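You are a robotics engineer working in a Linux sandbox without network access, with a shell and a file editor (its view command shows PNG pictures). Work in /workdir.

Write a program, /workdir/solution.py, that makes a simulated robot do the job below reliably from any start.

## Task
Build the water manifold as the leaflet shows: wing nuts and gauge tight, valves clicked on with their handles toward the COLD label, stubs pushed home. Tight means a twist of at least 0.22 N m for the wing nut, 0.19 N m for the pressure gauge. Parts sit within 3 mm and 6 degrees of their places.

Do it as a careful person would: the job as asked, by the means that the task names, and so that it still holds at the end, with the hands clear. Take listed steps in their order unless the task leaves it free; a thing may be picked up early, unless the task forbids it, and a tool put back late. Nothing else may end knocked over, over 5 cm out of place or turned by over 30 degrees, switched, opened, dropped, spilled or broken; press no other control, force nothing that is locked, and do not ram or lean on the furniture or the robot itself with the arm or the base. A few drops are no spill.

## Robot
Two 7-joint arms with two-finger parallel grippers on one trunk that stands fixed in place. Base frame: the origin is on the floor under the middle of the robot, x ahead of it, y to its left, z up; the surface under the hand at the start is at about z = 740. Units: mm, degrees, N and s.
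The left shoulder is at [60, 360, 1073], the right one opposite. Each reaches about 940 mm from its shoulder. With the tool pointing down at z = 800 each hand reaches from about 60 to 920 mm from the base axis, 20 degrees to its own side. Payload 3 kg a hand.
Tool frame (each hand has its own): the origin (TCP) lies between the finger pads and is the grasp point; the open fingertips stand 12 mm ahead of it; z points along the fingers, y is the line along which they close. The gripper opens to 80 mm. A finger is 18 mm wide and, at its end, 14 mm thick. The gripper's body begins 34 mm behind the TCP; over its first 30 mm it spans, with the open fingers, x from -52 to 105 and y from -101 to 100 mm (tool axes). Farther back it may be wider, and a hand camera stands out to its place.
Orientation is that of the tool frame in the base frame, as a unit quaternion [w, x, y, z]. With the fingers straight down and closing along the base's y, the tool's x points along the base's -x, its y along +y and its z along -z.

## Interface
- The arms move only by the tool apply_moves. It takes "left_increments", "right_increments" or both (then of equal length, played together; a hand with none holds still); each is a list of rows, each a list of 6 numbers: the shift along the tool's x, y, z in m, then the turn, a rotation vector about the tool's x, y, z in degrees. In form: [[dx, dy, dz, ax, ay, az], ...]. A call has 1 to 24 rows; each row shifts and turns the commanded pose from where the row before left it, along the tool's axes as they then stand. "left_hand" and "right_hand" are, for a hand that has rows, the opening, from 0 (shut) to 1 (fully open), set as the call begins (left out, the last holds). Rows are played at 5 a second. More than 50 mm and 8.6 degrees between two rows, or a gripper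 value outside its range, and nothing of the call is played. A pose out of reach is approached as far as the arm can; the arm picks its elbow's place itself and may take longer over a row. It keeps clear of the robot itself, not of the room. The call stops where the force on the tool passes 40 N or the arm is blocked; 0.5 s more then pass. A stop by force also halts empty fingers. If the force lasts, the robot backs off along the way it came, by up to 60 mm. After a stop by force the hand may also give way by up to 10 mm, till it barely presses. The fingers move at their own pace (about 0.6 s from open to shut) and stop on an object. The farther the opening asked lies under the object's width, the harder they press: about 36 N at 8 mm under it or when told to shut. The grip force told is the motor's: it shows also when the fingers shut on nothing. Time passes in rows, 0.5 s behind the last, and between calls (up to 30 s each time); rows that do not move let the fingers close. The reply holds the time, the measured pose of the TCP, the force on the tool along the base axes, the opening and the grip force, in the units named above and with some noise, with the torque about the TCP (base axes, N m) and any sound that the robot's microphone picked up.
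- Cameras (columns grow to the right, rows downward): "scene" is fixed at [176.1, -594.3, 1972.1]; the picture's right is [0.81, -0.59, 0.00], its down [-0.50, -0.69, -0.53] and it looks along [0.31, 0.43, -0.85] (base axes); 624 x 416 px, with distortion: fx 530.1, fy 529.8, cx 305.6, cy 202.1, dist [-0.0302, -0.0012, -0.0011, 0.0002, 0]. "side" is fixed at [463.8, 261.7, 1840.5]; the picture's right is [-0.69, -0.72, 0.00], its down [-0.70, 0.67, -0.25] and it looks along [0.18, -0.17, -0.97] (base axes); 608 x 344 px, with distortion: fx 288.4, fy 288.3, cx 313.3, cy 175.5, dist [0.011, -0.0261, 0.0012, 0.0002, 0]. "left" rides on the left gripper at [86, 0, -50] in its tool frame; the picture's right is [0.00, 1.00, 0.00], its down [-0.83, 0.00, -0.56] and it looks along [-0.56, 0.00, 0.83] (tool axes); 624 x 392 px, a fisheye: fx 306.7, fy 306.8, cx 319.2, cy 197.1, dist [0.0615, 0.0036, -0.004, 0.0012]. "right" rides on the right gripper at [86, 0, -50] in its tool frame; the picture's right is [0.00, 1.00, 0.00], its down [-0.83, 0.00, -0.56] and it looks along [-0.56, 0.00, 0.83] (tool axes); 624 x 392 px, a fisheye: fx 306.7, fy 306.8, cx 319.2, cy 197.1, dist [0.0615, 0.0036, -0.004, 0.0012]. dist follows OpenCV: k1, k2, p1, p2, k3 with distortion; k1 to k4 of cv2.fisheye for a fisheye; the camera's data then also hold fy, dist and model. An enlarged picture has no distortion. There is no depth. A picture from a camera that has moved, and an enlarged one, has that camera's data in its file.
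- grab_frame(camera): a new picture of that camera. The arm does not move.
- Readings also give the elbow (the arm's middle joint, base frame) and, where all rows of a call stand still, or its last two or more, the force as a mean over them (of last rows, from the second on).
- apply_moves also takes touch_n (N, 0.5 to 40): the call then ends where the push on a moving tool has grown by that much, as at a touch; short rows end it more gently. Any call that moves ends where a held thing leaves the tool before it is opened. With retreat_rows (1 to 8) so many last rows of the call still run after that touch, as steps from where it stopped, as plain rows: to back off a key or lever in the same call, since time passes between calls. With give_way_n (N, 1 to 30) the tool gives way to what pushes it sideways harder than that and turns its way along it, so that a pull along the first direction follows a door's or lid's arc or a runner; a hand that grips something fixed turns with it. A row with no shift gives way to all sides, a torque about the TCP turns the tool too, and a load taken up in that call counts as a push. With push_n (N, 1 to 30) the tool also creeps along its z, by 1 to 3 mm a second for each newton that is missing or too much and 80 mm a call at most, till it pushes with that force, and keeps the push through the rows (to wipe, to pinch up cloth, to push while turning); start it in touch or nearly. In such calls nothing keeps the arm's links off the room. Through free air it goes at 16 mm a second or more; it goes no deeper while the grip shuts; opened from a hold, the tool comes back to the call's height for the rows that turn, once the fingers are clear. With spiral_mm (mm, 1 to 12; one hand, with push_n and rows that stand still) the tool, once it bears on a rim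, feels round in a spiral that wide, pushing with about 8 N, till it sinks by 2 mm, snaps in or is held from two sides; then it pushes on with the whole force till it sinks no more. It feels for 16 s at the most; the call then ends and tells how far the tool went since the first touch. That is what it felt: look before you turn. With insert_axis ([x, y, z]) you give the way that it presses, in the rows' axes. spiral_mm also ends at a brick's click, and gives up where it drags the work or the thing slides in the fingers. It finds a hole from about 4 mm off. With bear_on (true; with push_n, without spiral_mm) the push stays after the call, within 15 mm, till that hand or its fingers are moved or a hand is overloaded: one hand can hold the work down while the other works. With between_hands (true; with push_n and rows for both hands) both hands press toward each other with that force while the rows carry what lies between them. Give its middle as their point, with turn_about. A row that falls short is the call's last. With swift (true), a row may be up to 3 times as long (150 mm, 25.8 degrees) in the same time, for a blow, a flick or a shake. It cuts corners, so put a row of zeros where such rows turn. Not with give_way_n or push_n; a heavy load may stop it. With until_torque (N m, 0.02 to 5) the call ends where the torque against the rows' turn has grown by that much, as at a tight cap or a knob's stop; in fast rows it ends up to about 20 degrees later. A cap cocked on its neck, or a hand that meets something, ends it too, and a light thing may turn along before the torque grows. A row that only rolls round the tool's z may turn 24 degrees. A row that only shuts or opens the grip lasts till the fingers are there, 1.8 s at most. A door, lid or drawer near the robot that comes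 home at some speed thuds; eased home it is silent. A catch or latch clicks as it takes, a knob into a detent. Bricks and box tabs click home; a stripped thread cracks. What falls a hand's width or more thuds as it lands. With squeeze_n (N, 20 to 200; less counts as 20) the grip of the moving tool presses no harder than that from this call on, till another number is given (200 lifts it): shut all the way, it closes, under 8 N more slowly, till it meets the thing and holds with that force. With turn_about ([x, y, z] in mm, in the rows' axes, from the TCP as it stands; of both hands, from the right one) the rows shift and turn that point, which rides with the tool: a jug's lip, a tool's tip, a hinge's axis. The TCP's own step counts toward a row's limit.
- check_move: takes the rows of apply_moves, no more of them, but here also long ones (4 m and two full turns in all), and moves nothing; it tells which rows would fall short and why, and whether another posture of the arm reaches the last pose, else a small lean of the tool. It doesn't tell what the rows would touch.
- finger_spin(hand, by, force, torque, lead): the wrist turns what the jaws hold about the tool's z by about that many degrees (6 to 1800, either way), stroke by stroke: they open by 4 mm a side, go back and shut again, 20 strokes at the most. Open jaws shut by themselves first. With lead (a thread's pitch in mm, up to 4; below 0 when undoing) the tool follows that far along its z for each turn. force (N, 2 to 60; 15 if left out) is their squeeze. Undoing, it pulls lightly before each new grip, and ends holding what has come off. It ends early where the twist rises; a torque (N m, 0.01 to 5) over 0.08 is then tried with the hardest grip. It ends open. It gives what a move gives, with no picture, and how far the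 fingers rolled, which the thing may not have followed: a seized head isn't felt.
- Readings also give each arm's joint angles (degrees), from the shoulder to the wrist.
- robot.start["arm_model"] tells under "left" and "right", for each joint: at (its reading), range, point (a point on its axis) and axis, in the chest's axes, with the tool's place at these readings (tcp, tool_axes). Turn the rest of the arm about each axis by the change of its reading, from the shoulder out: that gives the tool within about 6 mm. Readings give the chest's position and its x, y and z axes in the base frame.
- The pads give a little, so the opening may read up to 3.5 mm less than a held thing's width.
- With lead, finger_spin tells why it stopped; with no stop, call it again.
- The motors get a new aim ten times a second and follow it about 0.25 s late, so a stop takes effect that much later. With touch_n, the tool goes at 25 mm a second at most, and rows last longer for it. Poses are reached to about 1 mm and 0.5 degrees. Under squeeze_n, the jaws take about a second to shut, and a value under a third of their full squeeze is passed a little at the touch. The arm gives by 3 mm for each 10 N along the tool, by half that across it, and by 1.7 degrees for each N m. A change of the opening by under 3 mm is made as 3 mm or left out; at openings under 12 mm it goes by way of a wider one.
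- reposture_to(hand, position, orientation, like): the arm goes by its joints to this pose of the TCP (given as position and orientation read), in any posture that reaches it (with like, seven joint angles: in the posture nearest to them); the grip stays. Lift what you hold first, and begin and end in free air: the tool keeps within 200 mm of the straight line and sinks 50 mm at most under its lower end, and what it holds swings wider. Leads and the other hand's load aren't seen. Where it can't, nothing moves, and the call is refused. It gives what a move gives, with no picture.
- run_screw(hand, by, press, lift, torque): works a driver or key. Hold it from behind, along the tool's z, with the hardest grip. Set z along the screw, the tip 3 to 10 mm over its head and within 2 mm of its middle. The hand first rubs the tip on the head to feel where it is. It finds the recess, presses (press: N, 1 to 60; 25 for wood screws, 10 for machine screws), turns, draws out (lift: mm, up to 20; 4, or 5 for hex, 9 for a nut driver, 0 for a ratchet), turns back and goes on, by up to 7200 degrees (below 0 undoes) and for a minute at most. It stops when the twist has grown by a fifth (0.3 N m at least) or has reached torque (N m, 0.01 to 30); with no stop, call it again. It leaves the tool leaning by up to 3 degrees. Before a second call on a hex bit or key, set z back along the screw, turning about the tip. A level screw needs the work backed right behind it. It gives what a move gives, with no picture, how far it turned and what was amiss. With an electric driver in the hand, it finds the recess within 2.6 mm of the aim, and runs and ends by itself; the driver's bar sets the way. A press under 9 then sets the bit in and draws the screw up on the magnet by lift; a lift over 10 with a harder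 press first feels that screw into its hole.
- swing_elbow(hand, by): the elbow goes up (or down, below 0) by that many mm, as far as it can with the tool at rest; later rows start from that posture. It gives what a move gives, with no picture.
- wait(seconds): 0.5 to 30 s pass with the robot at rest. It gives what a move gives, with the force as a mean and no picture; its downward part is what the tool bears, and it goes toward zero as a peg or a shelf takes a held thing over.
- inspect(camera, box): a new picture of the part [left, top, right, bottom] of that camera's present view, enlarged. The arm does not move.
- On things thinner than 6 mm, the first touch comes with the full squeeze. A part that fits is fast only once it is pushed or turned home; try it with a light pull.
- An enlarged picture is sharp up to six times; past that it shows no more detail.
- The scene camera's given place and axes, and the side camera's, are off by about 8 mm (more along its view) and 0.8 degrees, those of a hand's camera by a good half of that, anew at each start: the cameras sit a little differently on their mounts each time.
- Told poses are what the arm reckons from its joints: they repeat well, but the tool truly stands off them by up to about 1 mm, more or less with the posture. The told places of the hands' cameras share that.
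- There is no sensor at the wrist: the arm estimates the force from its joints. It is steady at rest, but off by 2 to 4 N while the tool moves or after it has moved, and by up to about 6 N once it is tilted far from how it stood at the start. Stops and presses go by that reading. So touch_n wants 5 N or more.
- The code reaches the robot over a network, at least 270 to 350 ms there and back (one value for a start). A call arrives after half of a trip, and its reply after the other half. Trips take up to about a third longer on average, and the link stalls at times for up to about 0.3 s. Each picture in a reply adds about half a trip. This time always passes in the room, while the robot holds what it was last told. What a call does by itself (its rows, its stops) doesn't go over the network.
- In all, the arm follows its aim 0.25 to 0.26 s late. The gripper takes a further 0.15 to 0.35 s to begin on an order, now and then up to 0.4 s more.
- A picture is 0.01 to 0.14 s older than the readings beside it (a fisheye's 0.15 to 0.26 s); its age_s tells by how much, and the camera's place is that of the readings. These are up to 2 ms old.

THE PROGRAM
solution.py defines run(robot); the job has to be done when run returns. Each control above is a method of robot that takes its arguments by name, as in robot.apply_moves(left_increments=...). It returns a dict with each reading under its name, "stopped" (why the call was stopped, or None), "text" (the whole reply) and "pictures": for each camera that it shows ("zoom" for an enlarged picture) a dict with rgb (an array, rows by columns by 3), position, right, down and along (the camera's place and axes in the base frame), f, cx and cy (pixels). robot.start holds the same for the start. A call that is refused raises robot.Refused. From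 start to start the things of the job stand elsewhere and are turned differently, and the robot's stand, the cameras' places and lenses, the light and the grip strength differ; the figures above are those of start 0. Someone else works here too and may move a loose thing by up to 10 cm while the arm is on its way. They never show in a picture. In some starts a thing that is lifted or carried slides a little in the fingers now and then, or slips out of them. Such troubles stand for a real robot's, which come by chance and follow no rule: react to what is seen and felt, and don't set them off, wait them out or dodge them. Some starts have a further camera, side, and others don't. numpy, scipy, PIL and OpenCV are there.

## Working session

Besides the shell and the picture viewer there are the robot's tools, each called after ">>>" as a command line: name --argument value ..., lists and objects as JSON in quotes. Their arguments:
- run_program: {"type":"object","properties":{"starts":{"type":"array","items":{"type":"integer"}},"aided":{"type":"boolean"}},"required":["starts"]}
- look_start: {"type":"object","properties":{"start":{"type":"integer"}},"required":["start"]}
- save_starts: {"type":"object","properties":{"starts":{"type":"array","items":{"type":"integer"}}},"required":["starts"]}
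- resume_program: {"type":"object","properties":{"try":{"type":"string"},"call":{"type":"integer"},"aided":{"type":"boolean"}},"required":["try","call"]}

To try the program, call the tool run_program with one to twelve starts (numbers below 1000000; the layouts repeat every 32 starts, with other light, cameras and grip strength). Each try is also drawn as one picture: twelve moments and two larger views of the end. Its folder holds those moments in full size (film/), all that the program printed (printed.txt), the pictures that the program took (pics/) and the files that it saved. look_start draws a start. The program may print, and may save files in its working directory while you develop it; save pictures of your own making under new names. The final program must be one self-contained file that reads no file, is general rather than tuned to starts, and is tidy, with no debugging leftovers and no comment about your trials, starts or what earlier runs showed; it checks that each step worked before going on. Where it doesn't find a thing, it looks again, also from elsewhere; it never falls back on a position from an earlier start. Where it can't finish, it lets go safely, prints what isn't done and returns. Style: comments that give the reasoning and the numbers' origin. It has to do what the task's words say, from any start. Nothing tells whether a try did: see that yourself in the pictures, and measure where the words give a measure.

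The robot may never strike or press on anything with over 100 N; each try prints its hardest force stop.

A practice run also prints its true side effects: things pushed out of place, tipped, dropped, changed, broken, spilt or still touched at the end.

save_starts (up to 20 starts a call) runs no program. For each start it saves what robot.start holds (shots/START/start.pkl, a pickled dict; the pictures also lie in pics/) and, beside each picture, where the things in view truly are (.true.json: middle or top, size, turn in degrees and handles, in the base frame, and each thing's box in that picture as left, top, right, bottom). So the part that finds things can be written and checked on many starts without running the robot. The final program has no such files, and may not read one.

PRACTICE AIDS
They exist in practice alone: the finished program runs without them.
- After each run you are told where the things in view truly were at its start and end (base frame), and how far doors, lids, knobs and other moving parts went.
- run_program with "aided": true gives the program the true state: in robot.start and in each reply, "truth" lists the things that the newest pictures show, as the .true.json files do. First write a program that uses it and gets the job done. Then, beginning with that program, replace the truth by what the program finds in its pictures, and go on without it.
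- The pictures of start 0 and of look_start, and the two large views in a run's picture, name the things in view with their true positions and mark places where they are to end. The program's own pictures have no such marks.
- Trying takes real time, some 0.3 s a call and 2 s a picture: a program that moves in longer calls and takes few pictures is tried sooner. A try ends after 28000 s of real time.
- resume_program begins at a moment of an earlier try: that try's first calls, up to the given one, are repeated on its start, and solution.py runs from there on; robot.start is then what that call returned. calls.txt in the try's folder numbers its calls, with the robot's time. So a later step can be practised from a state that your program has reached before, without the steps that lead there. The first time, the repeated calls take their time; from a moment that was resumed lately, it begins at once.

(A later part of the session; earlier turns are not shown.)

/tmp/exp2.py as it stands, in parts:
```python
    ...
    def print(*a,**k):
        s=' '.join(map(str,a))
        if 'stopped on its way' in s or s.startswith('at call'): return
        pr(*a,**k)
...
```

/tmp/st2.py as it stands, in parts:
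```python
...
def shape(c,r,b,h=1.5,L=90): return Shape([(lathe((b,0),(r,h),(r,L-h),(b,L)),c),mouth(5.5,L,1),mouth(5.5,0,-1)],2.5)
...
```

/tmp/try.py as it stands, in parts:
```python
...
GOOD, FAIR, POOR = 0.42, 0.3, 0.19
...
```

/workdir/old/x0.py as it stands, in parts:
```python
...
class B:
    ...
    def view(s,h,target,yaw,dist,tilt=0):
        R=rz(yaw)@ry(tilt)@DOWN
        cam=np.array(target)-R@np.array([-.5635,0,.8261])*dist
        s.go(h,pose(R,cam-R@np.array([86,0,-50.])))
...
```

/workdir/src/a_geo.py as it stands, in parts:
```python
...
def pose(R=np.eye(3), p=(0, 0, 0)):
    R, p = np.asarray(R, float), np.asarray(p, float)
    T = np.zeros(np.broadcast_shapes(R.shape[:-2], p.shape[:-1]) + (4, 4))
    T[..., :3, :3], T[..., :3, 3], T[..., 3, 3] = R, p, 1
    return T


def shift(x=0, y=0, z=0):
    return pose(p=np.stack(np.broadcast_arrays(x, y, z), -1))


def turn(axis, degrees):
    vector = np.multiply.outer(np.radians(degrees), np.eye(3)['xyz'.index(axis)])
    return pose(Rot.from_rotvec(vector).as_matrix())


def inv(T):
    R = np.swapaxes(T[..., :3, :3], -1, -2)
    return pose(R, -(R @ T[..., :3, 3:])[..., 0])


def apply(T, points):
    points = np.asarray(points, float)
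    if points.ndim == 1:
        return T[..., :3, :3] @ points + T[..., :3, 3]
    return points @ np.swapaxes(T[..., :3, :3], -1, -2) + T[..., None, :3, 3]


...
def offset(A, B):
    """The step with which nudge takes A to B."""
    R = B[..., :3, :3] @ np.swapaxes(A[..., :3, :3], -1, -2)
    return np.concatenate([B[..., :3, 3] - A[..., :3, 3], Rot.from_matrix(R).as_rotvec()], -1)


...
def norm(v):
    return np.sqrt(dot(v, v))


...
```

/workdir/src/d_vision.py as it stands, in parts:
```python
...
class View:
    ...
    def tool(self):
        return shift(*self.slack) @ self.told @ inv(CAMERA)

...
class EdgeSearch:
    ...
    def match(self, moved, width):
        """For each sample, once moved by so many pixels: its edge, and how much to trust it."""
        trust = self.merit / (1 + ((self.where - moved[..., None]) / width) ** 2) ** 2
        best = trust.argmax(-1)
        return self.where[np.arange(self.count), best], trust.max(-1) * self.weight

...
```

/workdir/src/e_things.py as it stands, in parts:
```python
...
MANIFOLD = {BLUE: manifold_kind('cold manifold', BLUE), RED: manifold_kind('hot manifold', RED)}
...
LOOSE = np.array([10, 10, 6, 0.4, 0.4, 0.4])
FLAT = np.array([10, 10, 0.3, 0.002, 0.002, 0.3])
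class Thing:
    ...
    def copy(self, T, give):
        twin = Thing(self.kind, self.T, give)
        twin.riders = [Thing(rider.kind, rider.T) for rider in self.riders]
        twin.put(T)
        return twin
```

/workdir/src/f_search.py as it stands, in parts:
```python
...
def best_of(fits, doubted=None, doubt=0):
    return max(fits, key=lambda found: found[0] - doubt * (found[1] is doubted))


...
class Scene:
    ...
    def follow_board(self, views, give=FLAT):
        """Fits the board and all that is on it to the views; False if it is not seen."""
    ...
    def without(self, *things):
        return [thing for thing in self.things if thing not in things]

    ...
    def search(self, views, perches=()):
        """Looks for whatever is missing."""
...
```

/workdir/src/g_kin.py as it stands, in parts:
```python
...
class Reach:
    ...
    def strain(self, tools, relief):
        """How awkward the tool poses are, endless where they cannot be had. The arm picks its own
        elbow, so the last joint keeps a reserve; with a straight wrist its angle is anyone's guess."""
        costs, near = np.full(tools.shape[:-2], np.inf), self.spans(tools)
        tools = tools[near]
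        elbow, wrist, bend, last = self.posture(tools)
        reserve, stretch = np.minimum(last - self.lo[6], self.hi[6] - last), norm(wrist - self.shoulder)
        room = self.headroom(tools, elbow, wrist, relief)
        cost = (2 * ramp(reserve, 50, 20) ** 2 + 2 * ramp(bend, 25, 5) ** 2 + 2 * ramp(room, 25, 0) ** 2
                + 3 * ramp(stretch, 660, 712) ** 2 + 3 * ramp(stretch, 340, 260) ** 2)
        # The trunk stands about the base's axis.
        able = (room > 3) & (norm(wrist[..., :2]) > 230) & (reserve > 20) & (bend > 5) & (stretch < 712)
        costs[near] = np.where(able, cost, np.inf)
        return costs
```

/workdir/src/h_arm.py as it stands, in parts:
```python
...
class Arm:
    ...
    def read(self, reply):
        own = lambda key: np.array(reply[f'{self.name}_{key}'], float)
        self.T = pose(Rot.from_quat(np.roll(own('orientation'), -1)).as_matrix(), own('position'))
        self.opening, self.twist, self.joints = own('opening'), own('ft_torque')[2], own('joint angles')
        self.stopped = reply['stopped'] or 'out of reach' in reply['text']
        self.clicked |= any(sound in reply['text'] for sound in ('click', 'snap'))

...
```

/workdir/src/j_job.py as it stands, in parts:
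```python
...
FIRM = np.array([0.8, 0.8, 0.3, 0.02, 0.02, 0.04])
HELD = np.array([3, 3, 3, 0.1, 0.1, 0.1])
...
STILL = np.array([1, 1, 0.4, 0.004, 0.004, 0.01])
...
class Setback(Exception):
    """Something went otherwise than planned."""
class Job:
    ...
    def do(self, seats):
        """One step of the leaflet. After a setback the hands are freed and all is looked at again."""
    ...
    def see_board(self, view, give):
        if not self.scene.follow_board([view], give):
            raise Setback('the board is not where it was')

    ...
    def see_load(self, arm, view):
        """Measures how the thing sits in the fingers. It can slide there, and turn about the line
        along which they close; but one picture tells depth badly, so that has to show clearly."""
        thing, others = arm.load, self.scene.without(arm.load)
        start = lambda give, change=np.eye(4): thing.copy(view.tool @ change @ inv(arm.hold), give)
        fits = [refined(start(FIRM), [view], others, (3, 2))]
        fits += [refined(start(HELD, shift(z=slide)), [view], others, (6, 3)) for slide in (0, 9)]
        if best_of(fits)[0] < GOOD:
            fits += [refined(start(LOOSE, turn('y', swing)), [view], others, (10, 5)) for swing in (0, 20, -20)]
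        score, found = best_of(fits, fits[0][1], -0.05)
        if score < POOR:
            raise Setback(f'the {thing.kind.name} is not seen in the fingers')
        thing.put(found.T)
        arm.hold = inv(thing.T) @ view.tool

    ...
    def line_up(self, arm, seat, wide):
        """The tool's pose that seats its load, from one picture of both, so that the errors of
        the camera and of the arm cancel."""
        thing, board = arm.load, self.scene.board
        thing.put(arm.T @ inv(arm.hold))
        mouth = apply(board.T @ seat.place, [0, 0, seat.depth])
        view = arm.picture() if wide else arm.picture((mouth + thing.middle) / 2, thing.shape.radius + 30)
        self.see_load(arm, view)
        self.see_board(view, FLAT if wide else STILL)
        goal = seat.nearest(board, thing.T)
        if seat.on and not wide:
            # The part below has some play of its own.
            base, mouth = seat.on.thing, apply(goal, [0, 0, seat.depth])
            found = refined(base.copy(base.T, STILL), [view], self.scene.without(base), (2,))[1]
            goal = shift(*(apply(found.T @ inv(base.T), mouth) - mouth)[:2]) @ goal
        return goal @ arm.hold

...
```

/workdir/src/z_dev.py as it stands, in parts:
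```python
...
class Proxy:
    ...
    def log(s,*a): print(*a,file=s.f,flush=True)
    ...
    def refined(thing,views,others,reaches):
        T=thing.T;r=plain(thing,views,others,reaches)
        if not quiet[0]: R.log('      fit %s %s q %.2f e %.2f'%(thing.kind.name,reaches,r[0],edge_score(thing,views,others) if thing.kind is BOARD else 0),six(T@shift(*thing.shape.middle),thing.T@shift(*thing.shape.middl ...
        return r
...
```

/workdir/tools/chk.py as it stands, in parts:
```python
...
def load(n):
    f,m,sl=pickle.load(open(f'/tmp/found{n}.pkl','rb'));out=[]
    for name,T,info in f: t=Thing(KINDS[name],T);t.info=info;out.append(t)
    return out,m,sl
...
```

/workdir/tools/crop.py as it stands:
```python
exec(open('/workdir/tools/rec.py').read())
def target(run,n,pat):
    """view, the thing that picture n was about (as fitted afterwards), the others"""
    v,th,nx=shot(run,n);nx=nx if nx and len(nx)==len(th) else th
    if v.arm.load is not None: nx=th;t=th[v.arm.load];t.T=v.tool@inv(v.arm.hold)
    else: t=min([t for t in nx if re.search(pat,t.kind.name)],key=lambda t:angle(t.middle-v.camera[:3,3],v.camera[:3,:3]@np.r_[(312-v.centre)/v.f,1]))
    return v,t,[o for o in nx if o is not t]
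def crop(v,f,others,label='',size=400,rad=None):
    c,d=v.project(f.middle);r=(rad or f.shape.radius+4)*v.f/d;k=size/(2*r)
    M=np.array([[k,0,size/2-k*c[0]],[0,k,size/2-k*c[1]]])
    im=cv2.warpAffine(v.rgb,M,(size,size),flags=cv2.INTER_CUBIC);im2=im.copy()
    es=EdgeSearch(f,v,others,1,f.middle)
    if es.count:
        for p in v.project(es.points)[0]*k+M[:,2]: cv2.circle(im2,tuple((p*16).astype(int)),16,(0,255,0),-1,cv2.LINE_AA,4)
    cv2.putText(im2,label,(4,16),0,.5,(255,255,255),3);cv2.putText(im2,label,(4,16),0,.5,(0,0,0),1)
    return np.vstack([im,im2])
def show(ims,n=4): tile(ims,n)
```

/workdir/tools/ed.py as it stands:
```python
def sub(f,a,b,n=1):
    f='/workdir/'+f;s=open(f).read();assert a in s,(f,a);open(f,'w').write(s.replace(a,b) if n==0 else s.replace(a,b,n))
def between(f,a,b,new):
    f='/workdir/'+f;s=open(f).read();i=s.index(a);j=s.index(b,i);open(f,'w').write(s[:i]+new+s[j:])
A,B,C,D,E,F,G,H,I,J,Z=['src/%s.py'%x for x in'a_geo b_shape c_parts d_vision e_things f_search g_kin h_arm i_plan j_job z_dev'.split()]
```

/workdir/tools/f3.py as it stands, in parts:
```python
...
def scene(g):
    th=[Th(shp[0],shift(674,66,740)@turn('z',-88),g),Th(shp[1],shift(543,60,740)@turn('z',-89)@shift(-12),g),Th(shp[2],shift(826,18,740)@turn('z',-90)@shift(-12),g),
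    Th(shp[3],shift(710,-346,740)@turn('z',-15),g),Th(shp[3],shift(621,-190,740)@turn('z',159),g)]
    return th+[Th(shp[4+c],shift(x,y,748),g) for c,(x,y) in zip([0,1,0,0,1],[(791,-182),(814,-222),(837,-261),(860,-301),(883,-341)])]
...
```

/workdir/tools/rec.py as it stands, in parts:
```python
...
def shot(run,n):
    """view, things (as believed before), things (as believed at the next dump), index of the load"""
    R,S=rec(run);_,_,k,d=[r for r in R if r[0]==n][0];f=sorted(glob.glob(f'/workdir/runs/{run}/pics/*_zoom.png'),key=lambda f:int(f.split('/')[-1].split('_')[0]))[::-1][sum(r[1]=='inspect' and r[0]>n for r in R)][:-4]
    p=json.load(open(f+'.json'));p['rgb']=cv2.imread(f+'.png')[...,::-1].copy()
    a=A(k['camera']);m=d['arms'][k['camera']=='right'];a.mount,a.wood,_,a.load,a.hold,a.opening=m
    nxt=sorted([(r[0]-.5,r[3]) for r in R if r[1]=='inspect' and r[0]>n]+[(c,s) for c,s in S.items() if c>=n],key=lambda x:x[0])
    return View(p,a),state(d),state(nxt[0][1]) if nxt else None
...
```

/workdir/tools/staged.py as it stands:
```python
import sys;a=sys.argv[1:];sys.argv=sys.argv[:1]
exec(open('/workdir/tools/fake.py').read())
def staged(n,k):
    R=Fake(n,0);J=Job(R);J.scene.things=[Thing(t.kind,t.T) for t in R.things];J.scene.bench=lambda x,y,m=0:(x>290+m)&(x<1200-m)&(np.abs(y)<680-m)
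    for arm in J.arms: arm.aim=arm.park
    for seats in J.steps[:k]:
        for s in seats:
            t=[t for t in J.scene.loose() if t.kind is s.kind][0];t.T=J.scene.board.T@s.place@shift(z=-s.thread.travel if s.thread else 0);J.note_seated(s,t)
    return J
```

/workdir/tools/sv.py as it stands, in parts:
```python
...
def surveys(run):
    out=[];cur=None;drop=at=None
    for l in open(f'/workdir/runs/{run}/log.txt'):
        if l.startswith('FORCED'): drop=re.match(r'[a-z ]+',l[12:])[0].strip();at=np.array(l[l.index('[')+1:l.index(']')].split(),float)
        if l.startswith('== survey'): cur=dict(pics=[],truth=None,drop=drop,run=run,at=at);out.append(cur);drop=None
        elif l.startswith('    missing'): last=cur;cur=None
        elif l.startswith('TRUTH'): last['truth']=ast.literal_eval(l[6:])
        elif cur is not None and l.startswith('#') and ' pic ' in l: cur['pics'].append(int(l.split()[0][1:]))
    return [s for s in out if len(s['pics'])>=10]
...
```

View /workdir/v/a.png

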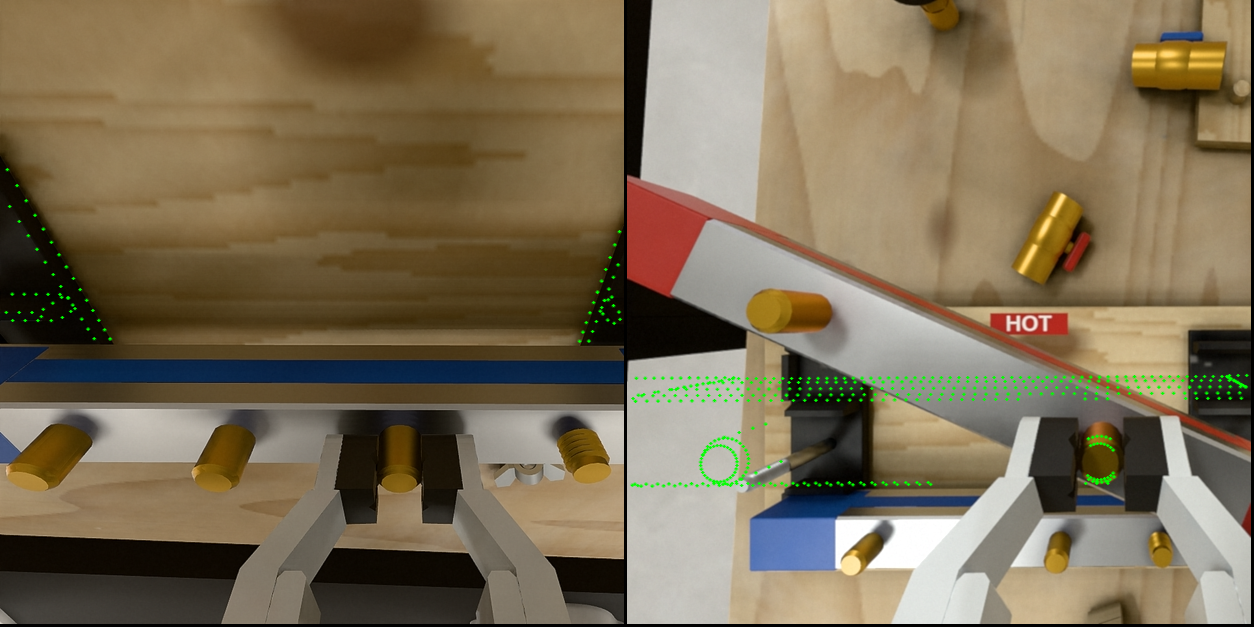

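```bash
cd /workdir && cat > /tmp/v2.py <<'EOF'
exec(open('/workdir/tools/crop.py').read())
for run,n in[('039_start213',68),('037_start181',44)]:
    v,th,nx=shot(run,n)
    if v.arm.load is None: continue
    t=th[v.arm.load];o=[x for x in th if x is not t];h=v.arm.hold
    for sw in(-40,-20,-10,0,10,20,40):
        T=v.tool@pose(inv(h)[:3,:3])@turn('z',sw)@pose(h[:3,:3])@inv(h)
        q,f=refined(t.copy(T,LOOSE),[v],o,(10,5));print(run,t.kind.name,sw,'q %.2f'%q,(offset(v.tool@inv(h),f.T)*[1,1,1,57,57,57]).round(0))
EOF
python3 /tmp/v2.py
python3 - <<'EOF'
import re,glob,collections
import numpy as np
D=collections.defaultdict(list)
for r in sorted(glob.glob('/workdir/runs/03[5-9]*')):
    try: L=open(r+'/log.txt').read().split('\n')
    except: continue
    ctx=None
    for l in L:
        if l.startswith('== line_up'): ctx=l.split(' ',5)[5]
        elif l.startswith('==') and 'see_load' not in l: ctx=None
        m=re.match(r'      fit board \((3,|6, 3)\) q (\S+) e (\S+)',l)
        if m and ctx:
            k=re.search('manifold|strap|nut|gauge|valve|stub',ctx)[0]
            D[k,m[1]].append((float(m[3]),r[-12:]))
for k,v in sorted(D.items()):
    v.sort();print(k,len(v),'median %.2f'%v[len(v)//2][0],v[:6])
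EOF
grep -n "line_up" -A7 runs/039_start187/log.txt | sed -n '18,40p' | cut -c1-150
```

```text
039_start213 hot manifold -40 q 0.06 [ 12.  19.  -7. -13. -20. -25.]
039_start213 hot manifold -20 q 0.58 [  4.  19.  -1.  -2.  -1. -24.]
039_start213 hot manifold -10 q 0.18 [ 14.  15.  -1.  -5. -16. -16.]
039_start213 hot manifold 0 q 0.08 [-4.  1. -1.  1.  8. -6.]
039_start213 hot manifold 10 q 0.05 [ 6.  1. -2. 28. -4. 24.]
039_start213 hot manifold 20 q 0.05 [ 4. -2.  1. 22. -0. 22.]
039_start213 hot manifold 40 q 0.05 [  6. -31.  14.   8.  16.  43.]
037_start181 hot manifold -40 q 0.05 [  6.  26.   0.  -2.  -1. -32.]
037_start181 hot manifold -20 q 0.57 [  3.  13.  -3.  -5.  -2. -20.]
037_start181 hot manifold -10 q 0.04 [ 13.  18.  18. -45.  25. -29.]
037_start181 hot manifold 0 q 0.08 [-2.  7.  5. 12.  4.  0.]
037_start181 hot manifold 10 q 0.07 [ 6. -9. -4.  4. -5. 15.]
037_start181 hot manifold 20 q 0.06 [ -1. -21.  -2.  -2.   8.  17.]
037_start181 hot manifold 40 q 0.04 [  7. -25.   7.  19.  11.  44.]
('gauge', '3,') 29 median 0.66 [(0.55, '039_start185'), (0.56, '039_start190'), (0.59, '/036_start45'), (0.59, '/036_start48'), (0.59, '039_start213'), (0.61, '037_start165')]
('gauge', '6, 3') 29 median 0.66 [(0.53, '/036_start48'), (0.57, '039_start213'), (0.59, '039_start185'), (0.6, '039_start182'), (0.6, '039_start184'), (0.6, '039_start188')]
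('manifold', '3,') 71 median 0.57 [(0.32, '/036_start45'), (0.34, '037_start165'), (0.34, '039_start187'), (0.37, '037_start177'), (0.39, '035_start131'), (0.4, '035_start139')]
('manifold', '6, 3') 81 median 0.60 [(0.49, '039_start188'), (0.51, '037_start173'), (0.51, '039_start190'), (0.52, '035_start131'), (0.52, '035_start135'), (0.52, '037_start177')]
('nut', '3,') 55 median 0.63 [(0.49, '039_start187'), (0.51, '037_start160'), (0.52, '039_start182'), (0.53, '035_start129'), (0.53, '039_start184'), (0.54, '037_start172')]
('nut', '6, 3') 56 median 0.63 [(0.46, '039_start184'), (0.47, '035_start129'), (0.47, '037_start160'), (0.48, '039_start182'), (0.49, '039_start187'), (0.5, '037_start165')]
('strap', '3,') 102 median 0.71 [(0.12, '/036_start49'), (0.23, '/036_start49'), (0.25, '/036_start49'), (0.44, '/036_start49'), (0.49, '/036_start53'), (0.64, '037_start165')]
('strap', '6, 3') 75 median 0.73 [(0.62, '/036_start53'), (0.64, '035_start129'), (0.66, '/036_start53'), (0.68, '/036_start53'), (0.68, '/036_start53'), (0.68, '037_start165')]
('stub', '3,') 153 median 0.62 [(0.52, '039_start186'), (0.53, '035_start132'), (0.54, '038_start177'), (0.54, '038_start177'), (0.54, '038_start177'), (0.55, '038_start177')]
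('stub', '6, 3') 119 median 0.59 [(0.47, '035_start132'), (0.51, '037_start176'), (0.52, '035_start142'), (0.52, '039_start213'), (0.53, '035_start135'), (0.54, '035_start129')]
('valve', '3,') 131 median 0.69 [(0.52, '037_start173'), (0.56, '037_start160'), (0.57, '039_start188'), (0.59, '035_start132'), (0.59, '035_start142'), (0.59, '039_start187')]
('valve', '6, 3') 131 median 0.64 [(0.56, '035_start142'), (0.56, '039_start187'), (0.57, '035_start131'), (0.57, '037_start160'), (0.57, '037_start173'), (0.58, '035_start131')]
170:== line_up @74 t 211 right cold manifold
171-#75 cpu 0.2 pic right [125, 3, 513, 391]
172-== see_load @75 t 211 right 
173-      fit cold manifold (3, 2) q 0.43 e 0.00 [-0.  0.  0. -0.  0.  0.]
174-      fit cold manifold (6, 3) q 0.41 e 0.00 [-0.2  1.1 -0.1  0.8  1.  -0.2]
175-      fit cold manifold (6, 3) q 0.18 e 0.00 [-2.7  0.3  1.7  1.5  8.3 -0.4]
176-      fit board (6, 3) q 0.37 e 0.52 [0.8 0.  0.5 0.1 0.  0.6]
177-#76 cpu 0.3 t 216.2 r n4 d56 a1 {'touch_n': 8} p [ 492.2 -132.2  797.4] F [ 2.1  0.3 -3.7] Mz -0.05 o 27.9 q [12, 22, 13, 138, -15, 21, -55] right
178:== line_up @76 t 216 right cold manifold
179-#77 cpu 0.0 pic right [125, 4, 513, 392]
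180-== see_load @77 t 216 right 
181-      fit cold manifold (3, 2) q 0.42 e 0.00 [ 0.  0.  0. -0. -0. -0.]
182-      fit cold manifold (6, 3) q 0.42 e 0.00 [ 0.  0.  0. -0. -0. -0.]
183-      fit cold manifold (6, 3) q 0.20 e 0.00 [-2.3  0.9  2.4 -1.5  5.7  0.2]
184-      fit board (3,) q 0.34 e 0.52 [-0.3  0.6  0.  -0.1 -0.1 -0.5]
185-#78 cpu 0.3 t 220.4 r n12 d25 a0 {'touch_n': 8} p [ 492.1 -131.   778.9] F [ 1.6 -1.8 -2.5] Mz 0.07 o 27.9 q [13, 25, 12, 137, -16, 19, -54] right
--
223:== line_up @90 t 245 right hot manifold
224-#91 cpu 0.4 pic right [125, 3, 513, 391]
225-== see_load @91 t 245 right 
226-      fit hot manifold (3, 2) q 0.66 e 0.00 [-0.3  0.1  0.6 -0.2  0.3 -0.1]
227-      fit hot manifold (6, 3) q 0.66 e 0.00 [-0.4 -0.   0.9 -0.3  0.3 -0.2]
228-      fit hot manifold (6, 3) q 0.25 e 0.00 [ 2.   2.9  1.9  1.9 -5.5  0.5]
```

```bash
cd /workdir && cat > /tmp/v3.py <<'EOF'
import pickle,glob,numpy as np
from scipy.spatial.transform import Rotation as Rot
out=[]
for r in sorted(glob.glob('/workdir/runs/03[1-9]*/rec.pkl')):
    try: R,S=pickle.load(open(r,'rb'))
    except Exception as e: continue
    best=(1e9,)
    for n,name,k,d in R:
        if name=='inspect': continue
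        for h,s in(('left',1),('right',-1)):
            if f'{h}_position' not in d: continue
            p=np.array(d[h+'_position']);z=Rot.from_quat(np.roll(d[h+'_orientation'],-1)).as_matrix()[:,2];root=p-207*z
            x=np.linalg.norm(root[:2]-[60,-360*s])
            if x<best[0]: best=(round(x),n,h,root.round(),p.round(),'meet' in d['text'])
    out.append((best,r.split('/')[-2]))
for o in sorted(out,key=lambda o:o[0][0])[:10]: print(o)
EOF
python3 /tmp/v3.py; sed -n '/^class Holds/,/^def finger_room/p' src/i_plan.py
```

```text
((133, 483, 'left', array([ 187., -321.,  957.]), array([ 350., -322.,  830.]), False), '039_start187')
((154, 547, 'right', array([208., 317., 958.]), array([369., 340., 830.]), False), '033_start98')
((163, 535, 'left', array([ 212., -300.,  899.]), array([ 361., -247.,  766.]), False), '036_start48')
((174, 693, 'right', array([234., 344., 885.]), array([363., 235., 766.]), False), '036_start45')
((175, 490, 'right', array([216., 281., 973.]), array([365., 309., 832.]), False), '033_start116')
((187, 785, 'right', array([201., 237., 897.]), array([353., 233., 757.]), False), '036_start49')
((194, 487, 'right', array([253., 381., 958.]), array([413., 354., 830.]), False), '037_start173')
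((212, 436, 'right', array([268., 320., 897.]), array([411., 371., 756.]), False), '032_start105')
((226, 459, 'right', array([265., 265., 955.]), array([419., 208., 828.]), False), '037_start176')
((229, 579, 'right', array([268., 262., 980.]), array([398., 306., 825.]), False), '033_start102')
class Holds:
    """Ways to hold one thing: the tool's poses in the room and in the thing's frame, the widths
    between the fingers, how far they open for it, and the costs."""

    def __init__(self, picks, tools, widths, openings, costs):
        self.picks, self.tools, self.widths, self.openings, self.costs = picks, tools, widths, openings, costs

    def __getitem__(self, index):
        return Holds(*(values[index] for values in vars(self).values()))

    def __len__(self):
        return len(self.costs)

    def charged(self, costs):
        """With these costs added, the cheapest first, and without the impossible ones."""
        costs = self.costs + costs
        order = np.argsort(costs, kind='stable')[:np.isfinite(costs).sum()]
        return Holds(self.picks, self.tools, self.widths, self.openings, costs)[order]

    def unique(self):
        """Of the picks that leave the thing alike in the hand, the cheapest."""
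        keys = (self.tools[:, :3] * [20, 20, 20, 0.5] + 0.3).round().reshape(-1, 12) + 0
        return self[np.sort(np.unique(keys, axis=0, return_index=True)[1])]

    def fitting(self, kind, T, lean, slip=0):
        """Those with which the thing can be put down at T, were it alone on the bench. A push may
        make the pads slip, so the fingers can ask for some room below."""
        leans = lean_of(T @ self.tools)
        holds = self.charged(np.where(leans < lean, (leans / 35) ** 2, np.inf))
        return holds.charged(crowding(shift(z=-slip) @ T @ holds.tools, holds.openings, Relief([Thing(kind, T)])))


def finger_room(tools, openings, relief, margin=2):
```

```bash
cd /workdir && cp -r src old/src_039 && python3 - <<'EOF'
exec(open('tools/ed.py').read())
sub(G,'''        # The trunk stands about the base's axis.
        able = (room > 3) & (norm(wrist[..., :2]) > 230) & (reserve > 20) & (bend > 5) & (stretch < 712)
''','''        # The trunk stands about the base's axis, and the other arm on a column under its shoulder.
        across = apply(tools, [0, 0, -self.BEHIND]) - self.shoulder * [1, -1, 1]
        clear = (room > 3) & (norm(wrist[..., :2]) > 230) & (norm(across[..., :2]) > 190)
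        able = clear & (reserve > 20) & (bend > 5) & (stretch < 712)
''')
between(J,'''        """Measures how the thing sits in the fingers.''','''        score, found = best_of(fits, fits[0][1], -0.05)
        if score < POOR:
            raise Setback(f'the {thing.kind.name} is not seen in''','''        """Measures how the thing sits in the fingers. It can slide there, and turn about the line along
        which they close or about its own axis; but one picture tells depth badly, so that has to show clearly."""
        thing, others, own = arm.load, self.scene.without(arm.load), pose(arm.hold[:3, :3])
        start = lambda give, change=np.eye(4): thing.copy(view.tool @ change @ inv(arm.hold), give)
        fits = [refined(start(FIRM), [view], others, (3, 2))]
        fits += [refined(start(HELD, shift(z=slide)), [view], others, (6, 3)) for slide in (0, 9)]
        if best_of(fits)[0] < GOOD:
            swings = [*turn('y', [0, 20, -20]), *inv(own) @ turn('z', [20, -20]) @ own]
            fits += [refined(start(LOOSE, swing), [view], others, (10, 5)) for swing in swings]
''')
sub(J,'''        self.see_board(view, FLAT if wide else STILL)
''','''        if wide or thing.kind not in MANIFOLD.values():
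            self.see_board(view, FLAT if wide else STILL)
        else:
            # From close by, a manifold may hide most of the board; then the wide picture has to do.
            self.scene.follow_board([view], STILL)
''')
EOF
cat > /tmp/sl3.py <<'EOF'
exec(open('/workdir/tools/crop.py').read())
for run in ARGS:
  L=open(f'/workdir/runs/{run}/log.txt').read().split('\n')
  ns=[int(re.search(r'@(\d+)',l)[1]) for l in L if l.startswith('== see_load')];low=0
  for n in ns:
    try: v,th,nx=shot(run,n)
    except Exception as e: continue
    if v.arm.load is None: continue
    t=th[v.arm.load];o=[x for x in th if x is not t];own=pose(v.arm.hold[:3,:3])
    start=lambda give,change=np.eye(4): t.copy(v.tool@change@inv(v.arm.hold),give)
    fits=[refined(start(FIRM),[v],o,(3,2))]
    if fits[0][0]>GOOD: continue
    fits+=[refined(start(HELD,shift(z=s)),[v],o,(6,3)) for s in (0,9)]
    if best_of(fits)[0]>=GOOD: continue
    low+=1
    fits+=[refined(start(LOOSE,s),[v],o,(10,5)) for s in [*turn('y', [0, 20, -20]), *inv(own) @ turn('z', [20, -20]) @ own]]
    b=best_of(fits,fits[0][1],-0.05);m=shift(*t.shape.middle)
    print(run,n,t.kind.name,' '.join('%.2f'%f[0] for f in fits),'pick',[f[1] for f in fits].index(b[1]),(offset(start(FIRM).T@m,b[1].T@m)*[1,1,1,57,57,57]).round(1),flush=True)
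EOF
cd runs; A=$(ls -d 037_*); B=$(ls -d 039_*); cd ..; time (python3 /tmp/sl3.py $A > /tmp/a.txt 2>&1 & python3 /tmp/sl3.py $B > /tmp/b.txt 2>&1; wait); cat /tmp/a.txt /tmp/b.txt
```

```text
037_start160 339 blue valve 0.40 0.40 0.33 0.41 0.36 0.33 0.37 0.28 pick 0 [-0.5 -0.1  0.3  0.1  0.4 -0.1]
037_start160 366 red valve 0.39 0.39 0.11 0.38 0.29 0.32 0.32 0.38 pick 0 [-0.6  1.   0.3  1.6  0.6 -0.9]
037_start160 401 blue valve 0.40 0.39 0.12 0.39 0.31 0.40 0.40 0.40 pick 0 [-1.   0.7  0.6  0.6  0.4 -0.1]
037_start165 89 cold manifold 0.35 0.37 0.17 0.37 0.00 0.17 0.10 0.10 pick 0 [-0.2  0.1 -0.1 -0.2 -0.5  0.1]
037_start165 90 cold manifold 0.32 0.36 0.16 0.36 0.00 0.11 0.06 0.04 pick 0 [ 0.2  0.4 -0.   0.5 -0.8  0.1]
037_start165 92 cold manifold 0.35 0.37 0.16 0.35 0.00 0.18 0.05 0.10 pick 0 [-0.2  0.2 -0.3 -0.9  1.  -0. ]
037_start165 131 wing nut 0.33 0.33 0.16 0.33 0.33 0.27 0.33 0.33 pick 0 [-0.6 -0.8 -0.4  1.   0.1  2.5]
037_start165 450 blue valve 0.38 0.38 0.18 0.38 0.24 0.39 0.38 0.37 pick 0 [-0.8 -0.  -0.1  0.5  1.3 -0.9]
037_start173 598 red valve 0.40 0.41 0.09 0.41 0.35 0.41 0.40 0.40 pick 0 [-0.1  0.6  0.2  1.4  0.7  0.3]
037_start179 158 wing nut 0.35 0.35 0.02 0.35 0.17 0.35 0.15 0.35 pick 0 [-0.3 -0.1  0.4  0.4 -1.1  0.1]
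037_start179 159 wing nut 0.33 0.33 0.02 0.33 0.12 0.33 0.16 0.33 pick 0 [ 0.   0.1 -0.1 -0.  -0.1 -0. ]
037_start179 161 wing nut 0.32 0.32 0.06 0.12 0.09 0.32 0.14 0.12 pick 0 [-0.  -0.1  0.  -0.2 -0.1 -0.3]
037_start181 44 hot manifold 0.08 0.08 0.07 0.08 0.11 0.08 0.06 0.57 pick 7 [  2.3  10.8  -2.3  -5.1  -2.3 -19.8]
037_start181 146 strap 0.33 0.33 0.28 0.30 0.24 0.07 0.21 0.22 pick 0 [-0.3  0.2 -0.  -0.6 -0.5 -0.2]
037_start181 155 strap 0.30 0.30 0.14 0.31 0.25 0.09 0.04 0.12 pick 0 [-0.2  0.3  0.7  0.   0.1 -0. ]
037_start181 156 strap 0.30 0.30 0.15 0.26 0.23 0.13 0.04 0.12 pick 0 [-0. -0. -0.  0. -0.  0.]
037_start181 158 strap 0.31 0.31 0.09 0.27 0.14 0.21 0.04 0.07 pick 0 [-0. -0. -0. -0. -0.  0.]
037_start181 317 wing nut 0.39 0.39 0.16 0.39 0.30 0.39 0.39 0.17 pick 0 [-0.2 -0.2  0.  -0.5  0.   0.1]
037_start181 700 red valve 0.10 0.40 0.34 0.44 0.29 0.33 0.44 0.32 pick 3 [  6.    3.9  -1.8  -1.   -3.5 -18.7]
039_start182 496 blue valve 0.41 0.41 0.14 0.41 0.26 0.28 0.39 0.32 pick 0 [-0.3  0.8  0.3  0.7  0.2 -0.3]
039_start183 67 cold manifold 0.32 0.35 0.12 0.34 0.00 0.13 0.06 0.06 pick 0 [ 0.3  0.8  0.8  1.  -1.5 -0. ]
039_start183 68 cold manifold 0.34 0.34 0.17 0.34 0.00 0.19 0.07 0.04 pick 0 [ 0.4  0.3 -0.1  0.2 -0.1  0. ]
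039_start183 70 cold manifold 0.34 0.34 0.17 0.34 0.00 0.11 0.04 0.05 pick 0 [-0.   0.1  0.1  0.  -0.   0. ]
039_start183 573 red valve 0.36 0.36 0.17 0.22 0.24 0.15 0.23 0.27 pick 0 [ 0.5  0.9  0.1 -0.5  0.1  0.4]
039_start186 81 hot manifold 0.17 0.40 0.19 0.65 0.65 0.28 0.07 0.05 pick 3 [-0.6 -3.9 -1.1 -4.7  1.5 -3.3]
039_start186 94 strap 0.37 0.37 0.10 0.32 0.14 0.14 0.04 0.12 pick 0 [-0.2 -0.1  0.5 -0.1  0.4 -0. ]
039_start186 95 strap 0.36 0.36 0.22 0.31 0.17 0.12 0.04 0.08 pick 0 [-0.  0. -0.  0.  0.  0.]
039_start186 97 strap 0.41 0.41 0.25 0.35 0.24 0.14 0.21 0.09 pick 0 [ 0.1 -0.1  0.  -0.1 -0.1 -0. ]
039_start187 88 hot manifold 0.13 0.13 0.17 0.48 0.67 0.16 0.07 0.67 pick 4 [-9.3  0.1 -1.5  0.8  7.4 -7.2]
039_start187 387 red valve 0.39 0.41 0.32 0.31 0.42 0.32 0.37 0.30 pick 0 [ 0.   0.2 -0.6 -0.2  0.8 -0.2]
039_start188 173 wing nut 0.32 0.40 0.13 0.21 0.17 0.28 0.15 0.17 pick 1 [-1.3 -0.8 -0.1  4.2 -0.3 -6.4]
039_start190 31 cold manifold 0.40 0.40 0.13 0.40 0.00 0.11 0.06 0.24 pick 0 [-0.9 -0.   0.5 -0.   0.1 -0.1]
039_start190 32 cold manifold 0.40 0.41 0.14 0.41 0.00 0.12 0.11 0.32 pick 0 [ 0.  -0.   0.   0.1 -0.  -0. ]
039_start190 34 cold manifold 0.41 0.41 0.15 0.41 0.00 0.04 0.36 0.21 pick 0 [-0.  0.  0. -0. -0.  0.]
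039_start190 450 blue valve 0.40 0.39 0.09 0.40 0.19 0.40 0.39 0.39 pick 0 [ 0.2 -0.7  0.   1.7  1.1 -0.6]
039_start191 33 cold manifold 0.39 0.38 0.24 0.27 0.00 0.08 0.04 0.07 pick 0 [ 0.8 -0.8 -0.2 -1.4  0.2 -0.5]
039_start191 34 cold manifold 0.39 0.39 0.19 0.29 0.00 0.11 0.07 0.07 pick 0 [-0.   0.  -0.1 -0.1  0.2  0. ]
039_start191 36 cold manifold 0.39 0.38 0.20 0.28 0.00 0.14 0.03 0.08 pick 0 [ 0.   0.  -0.   0.2 -0.   0. ]
039_start213 68 hot manifold 0.08 0.07 0.07 0.08 0.08 0.14 0.05 0.58 pick 7 [  3.   14.6  -0.7  -2.1  -1.3 -23.6]
real	1m5.938s
user	1m50.385s
sys	0m1.916s
```

```bash
cd /workdir && cat tools/all.sh tools/ps.sh; time (tools/all.sh tools/plan.py > /tmp/plan.out 2>&1); bash tools/ps.sh | tail -40
```

```text
#!/bin/bash
python3 $1 $(seq 1 2 31) > /tmp/odd.txt 2>&1 & python3 $1 $(seq 0 2 30) > /tmp/even.txt 2>&1; wait
cat /tmp/even.txt /tmp/odd.txt | sort -n | awk '{s="";for(i=9;i<=NF;i++) if($i~/[STVD]/) s=s" "$i; if($2=="OK") print $1,$2,$4,$6,$8,s; else print}' | cut -c1-230
0 OK 28 21 3.2 
1 OK 28 19 3.6 
2 OK 30 24 3.5  rn0/0*V
3 OK 26 17 2.9 
4 OK 27 20 2.8  rn0/0*V
5 OK 27 19 2.9 
6 OK 28 21 3.4  rn10/10*V rn5/5*V lv4/20*T lv28/13*T
7 OK 28 18 2.5  lv36/20*T
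8 OK 25 13 1.6  DRAGrn59/30/o70
9 OK 27 20 3.3  rs5/5*S lv5/15*T
10 OK 30 22 2.8  DRAGls60/45/o70 rn5/5*V DRAGlv60/15/o70
11 OK 27 19 3.0 
12 OK 24 15 2.4 
13 OK 26 13 1.7 
14 OK 27 22 3.1 
15 OK 26 16 3.5  rn10/10*V
16 OK 25 16 2.3 
17 OK 27 17 2.7  rn10/10*V
18 OK 30 20 2.9  rs5/5*S rs20/20*S rn15/15*V
19 OK 27 16 2.5  lv10/4*T lv4/5*T
20 OK 29 20 2.8  rn15/15*SV rv15/2*T
21 OK 27 15 2.3  lv6/7*T
22 OK 27 22 2.9 
23 OK 28 17 2.9  rn10/10*V
24 OK 26 19 3.4  rn20/20*V rv15/14*T
25 OK 27 15 2.4  rs20/20*S
26 OK 26 15 2.1 
27 OK 28 19 2.8  rs10/10*S
28 OK 25 13 2.1  rn20/20*V
29 OK 26 19 2.9  rn25/25*V
30 OK 26 14 2.5  rn0/0*V
31 OK 29 21 2.8 
real	4m56.897s
user	9m26.687s
sys	0m3.399s
```

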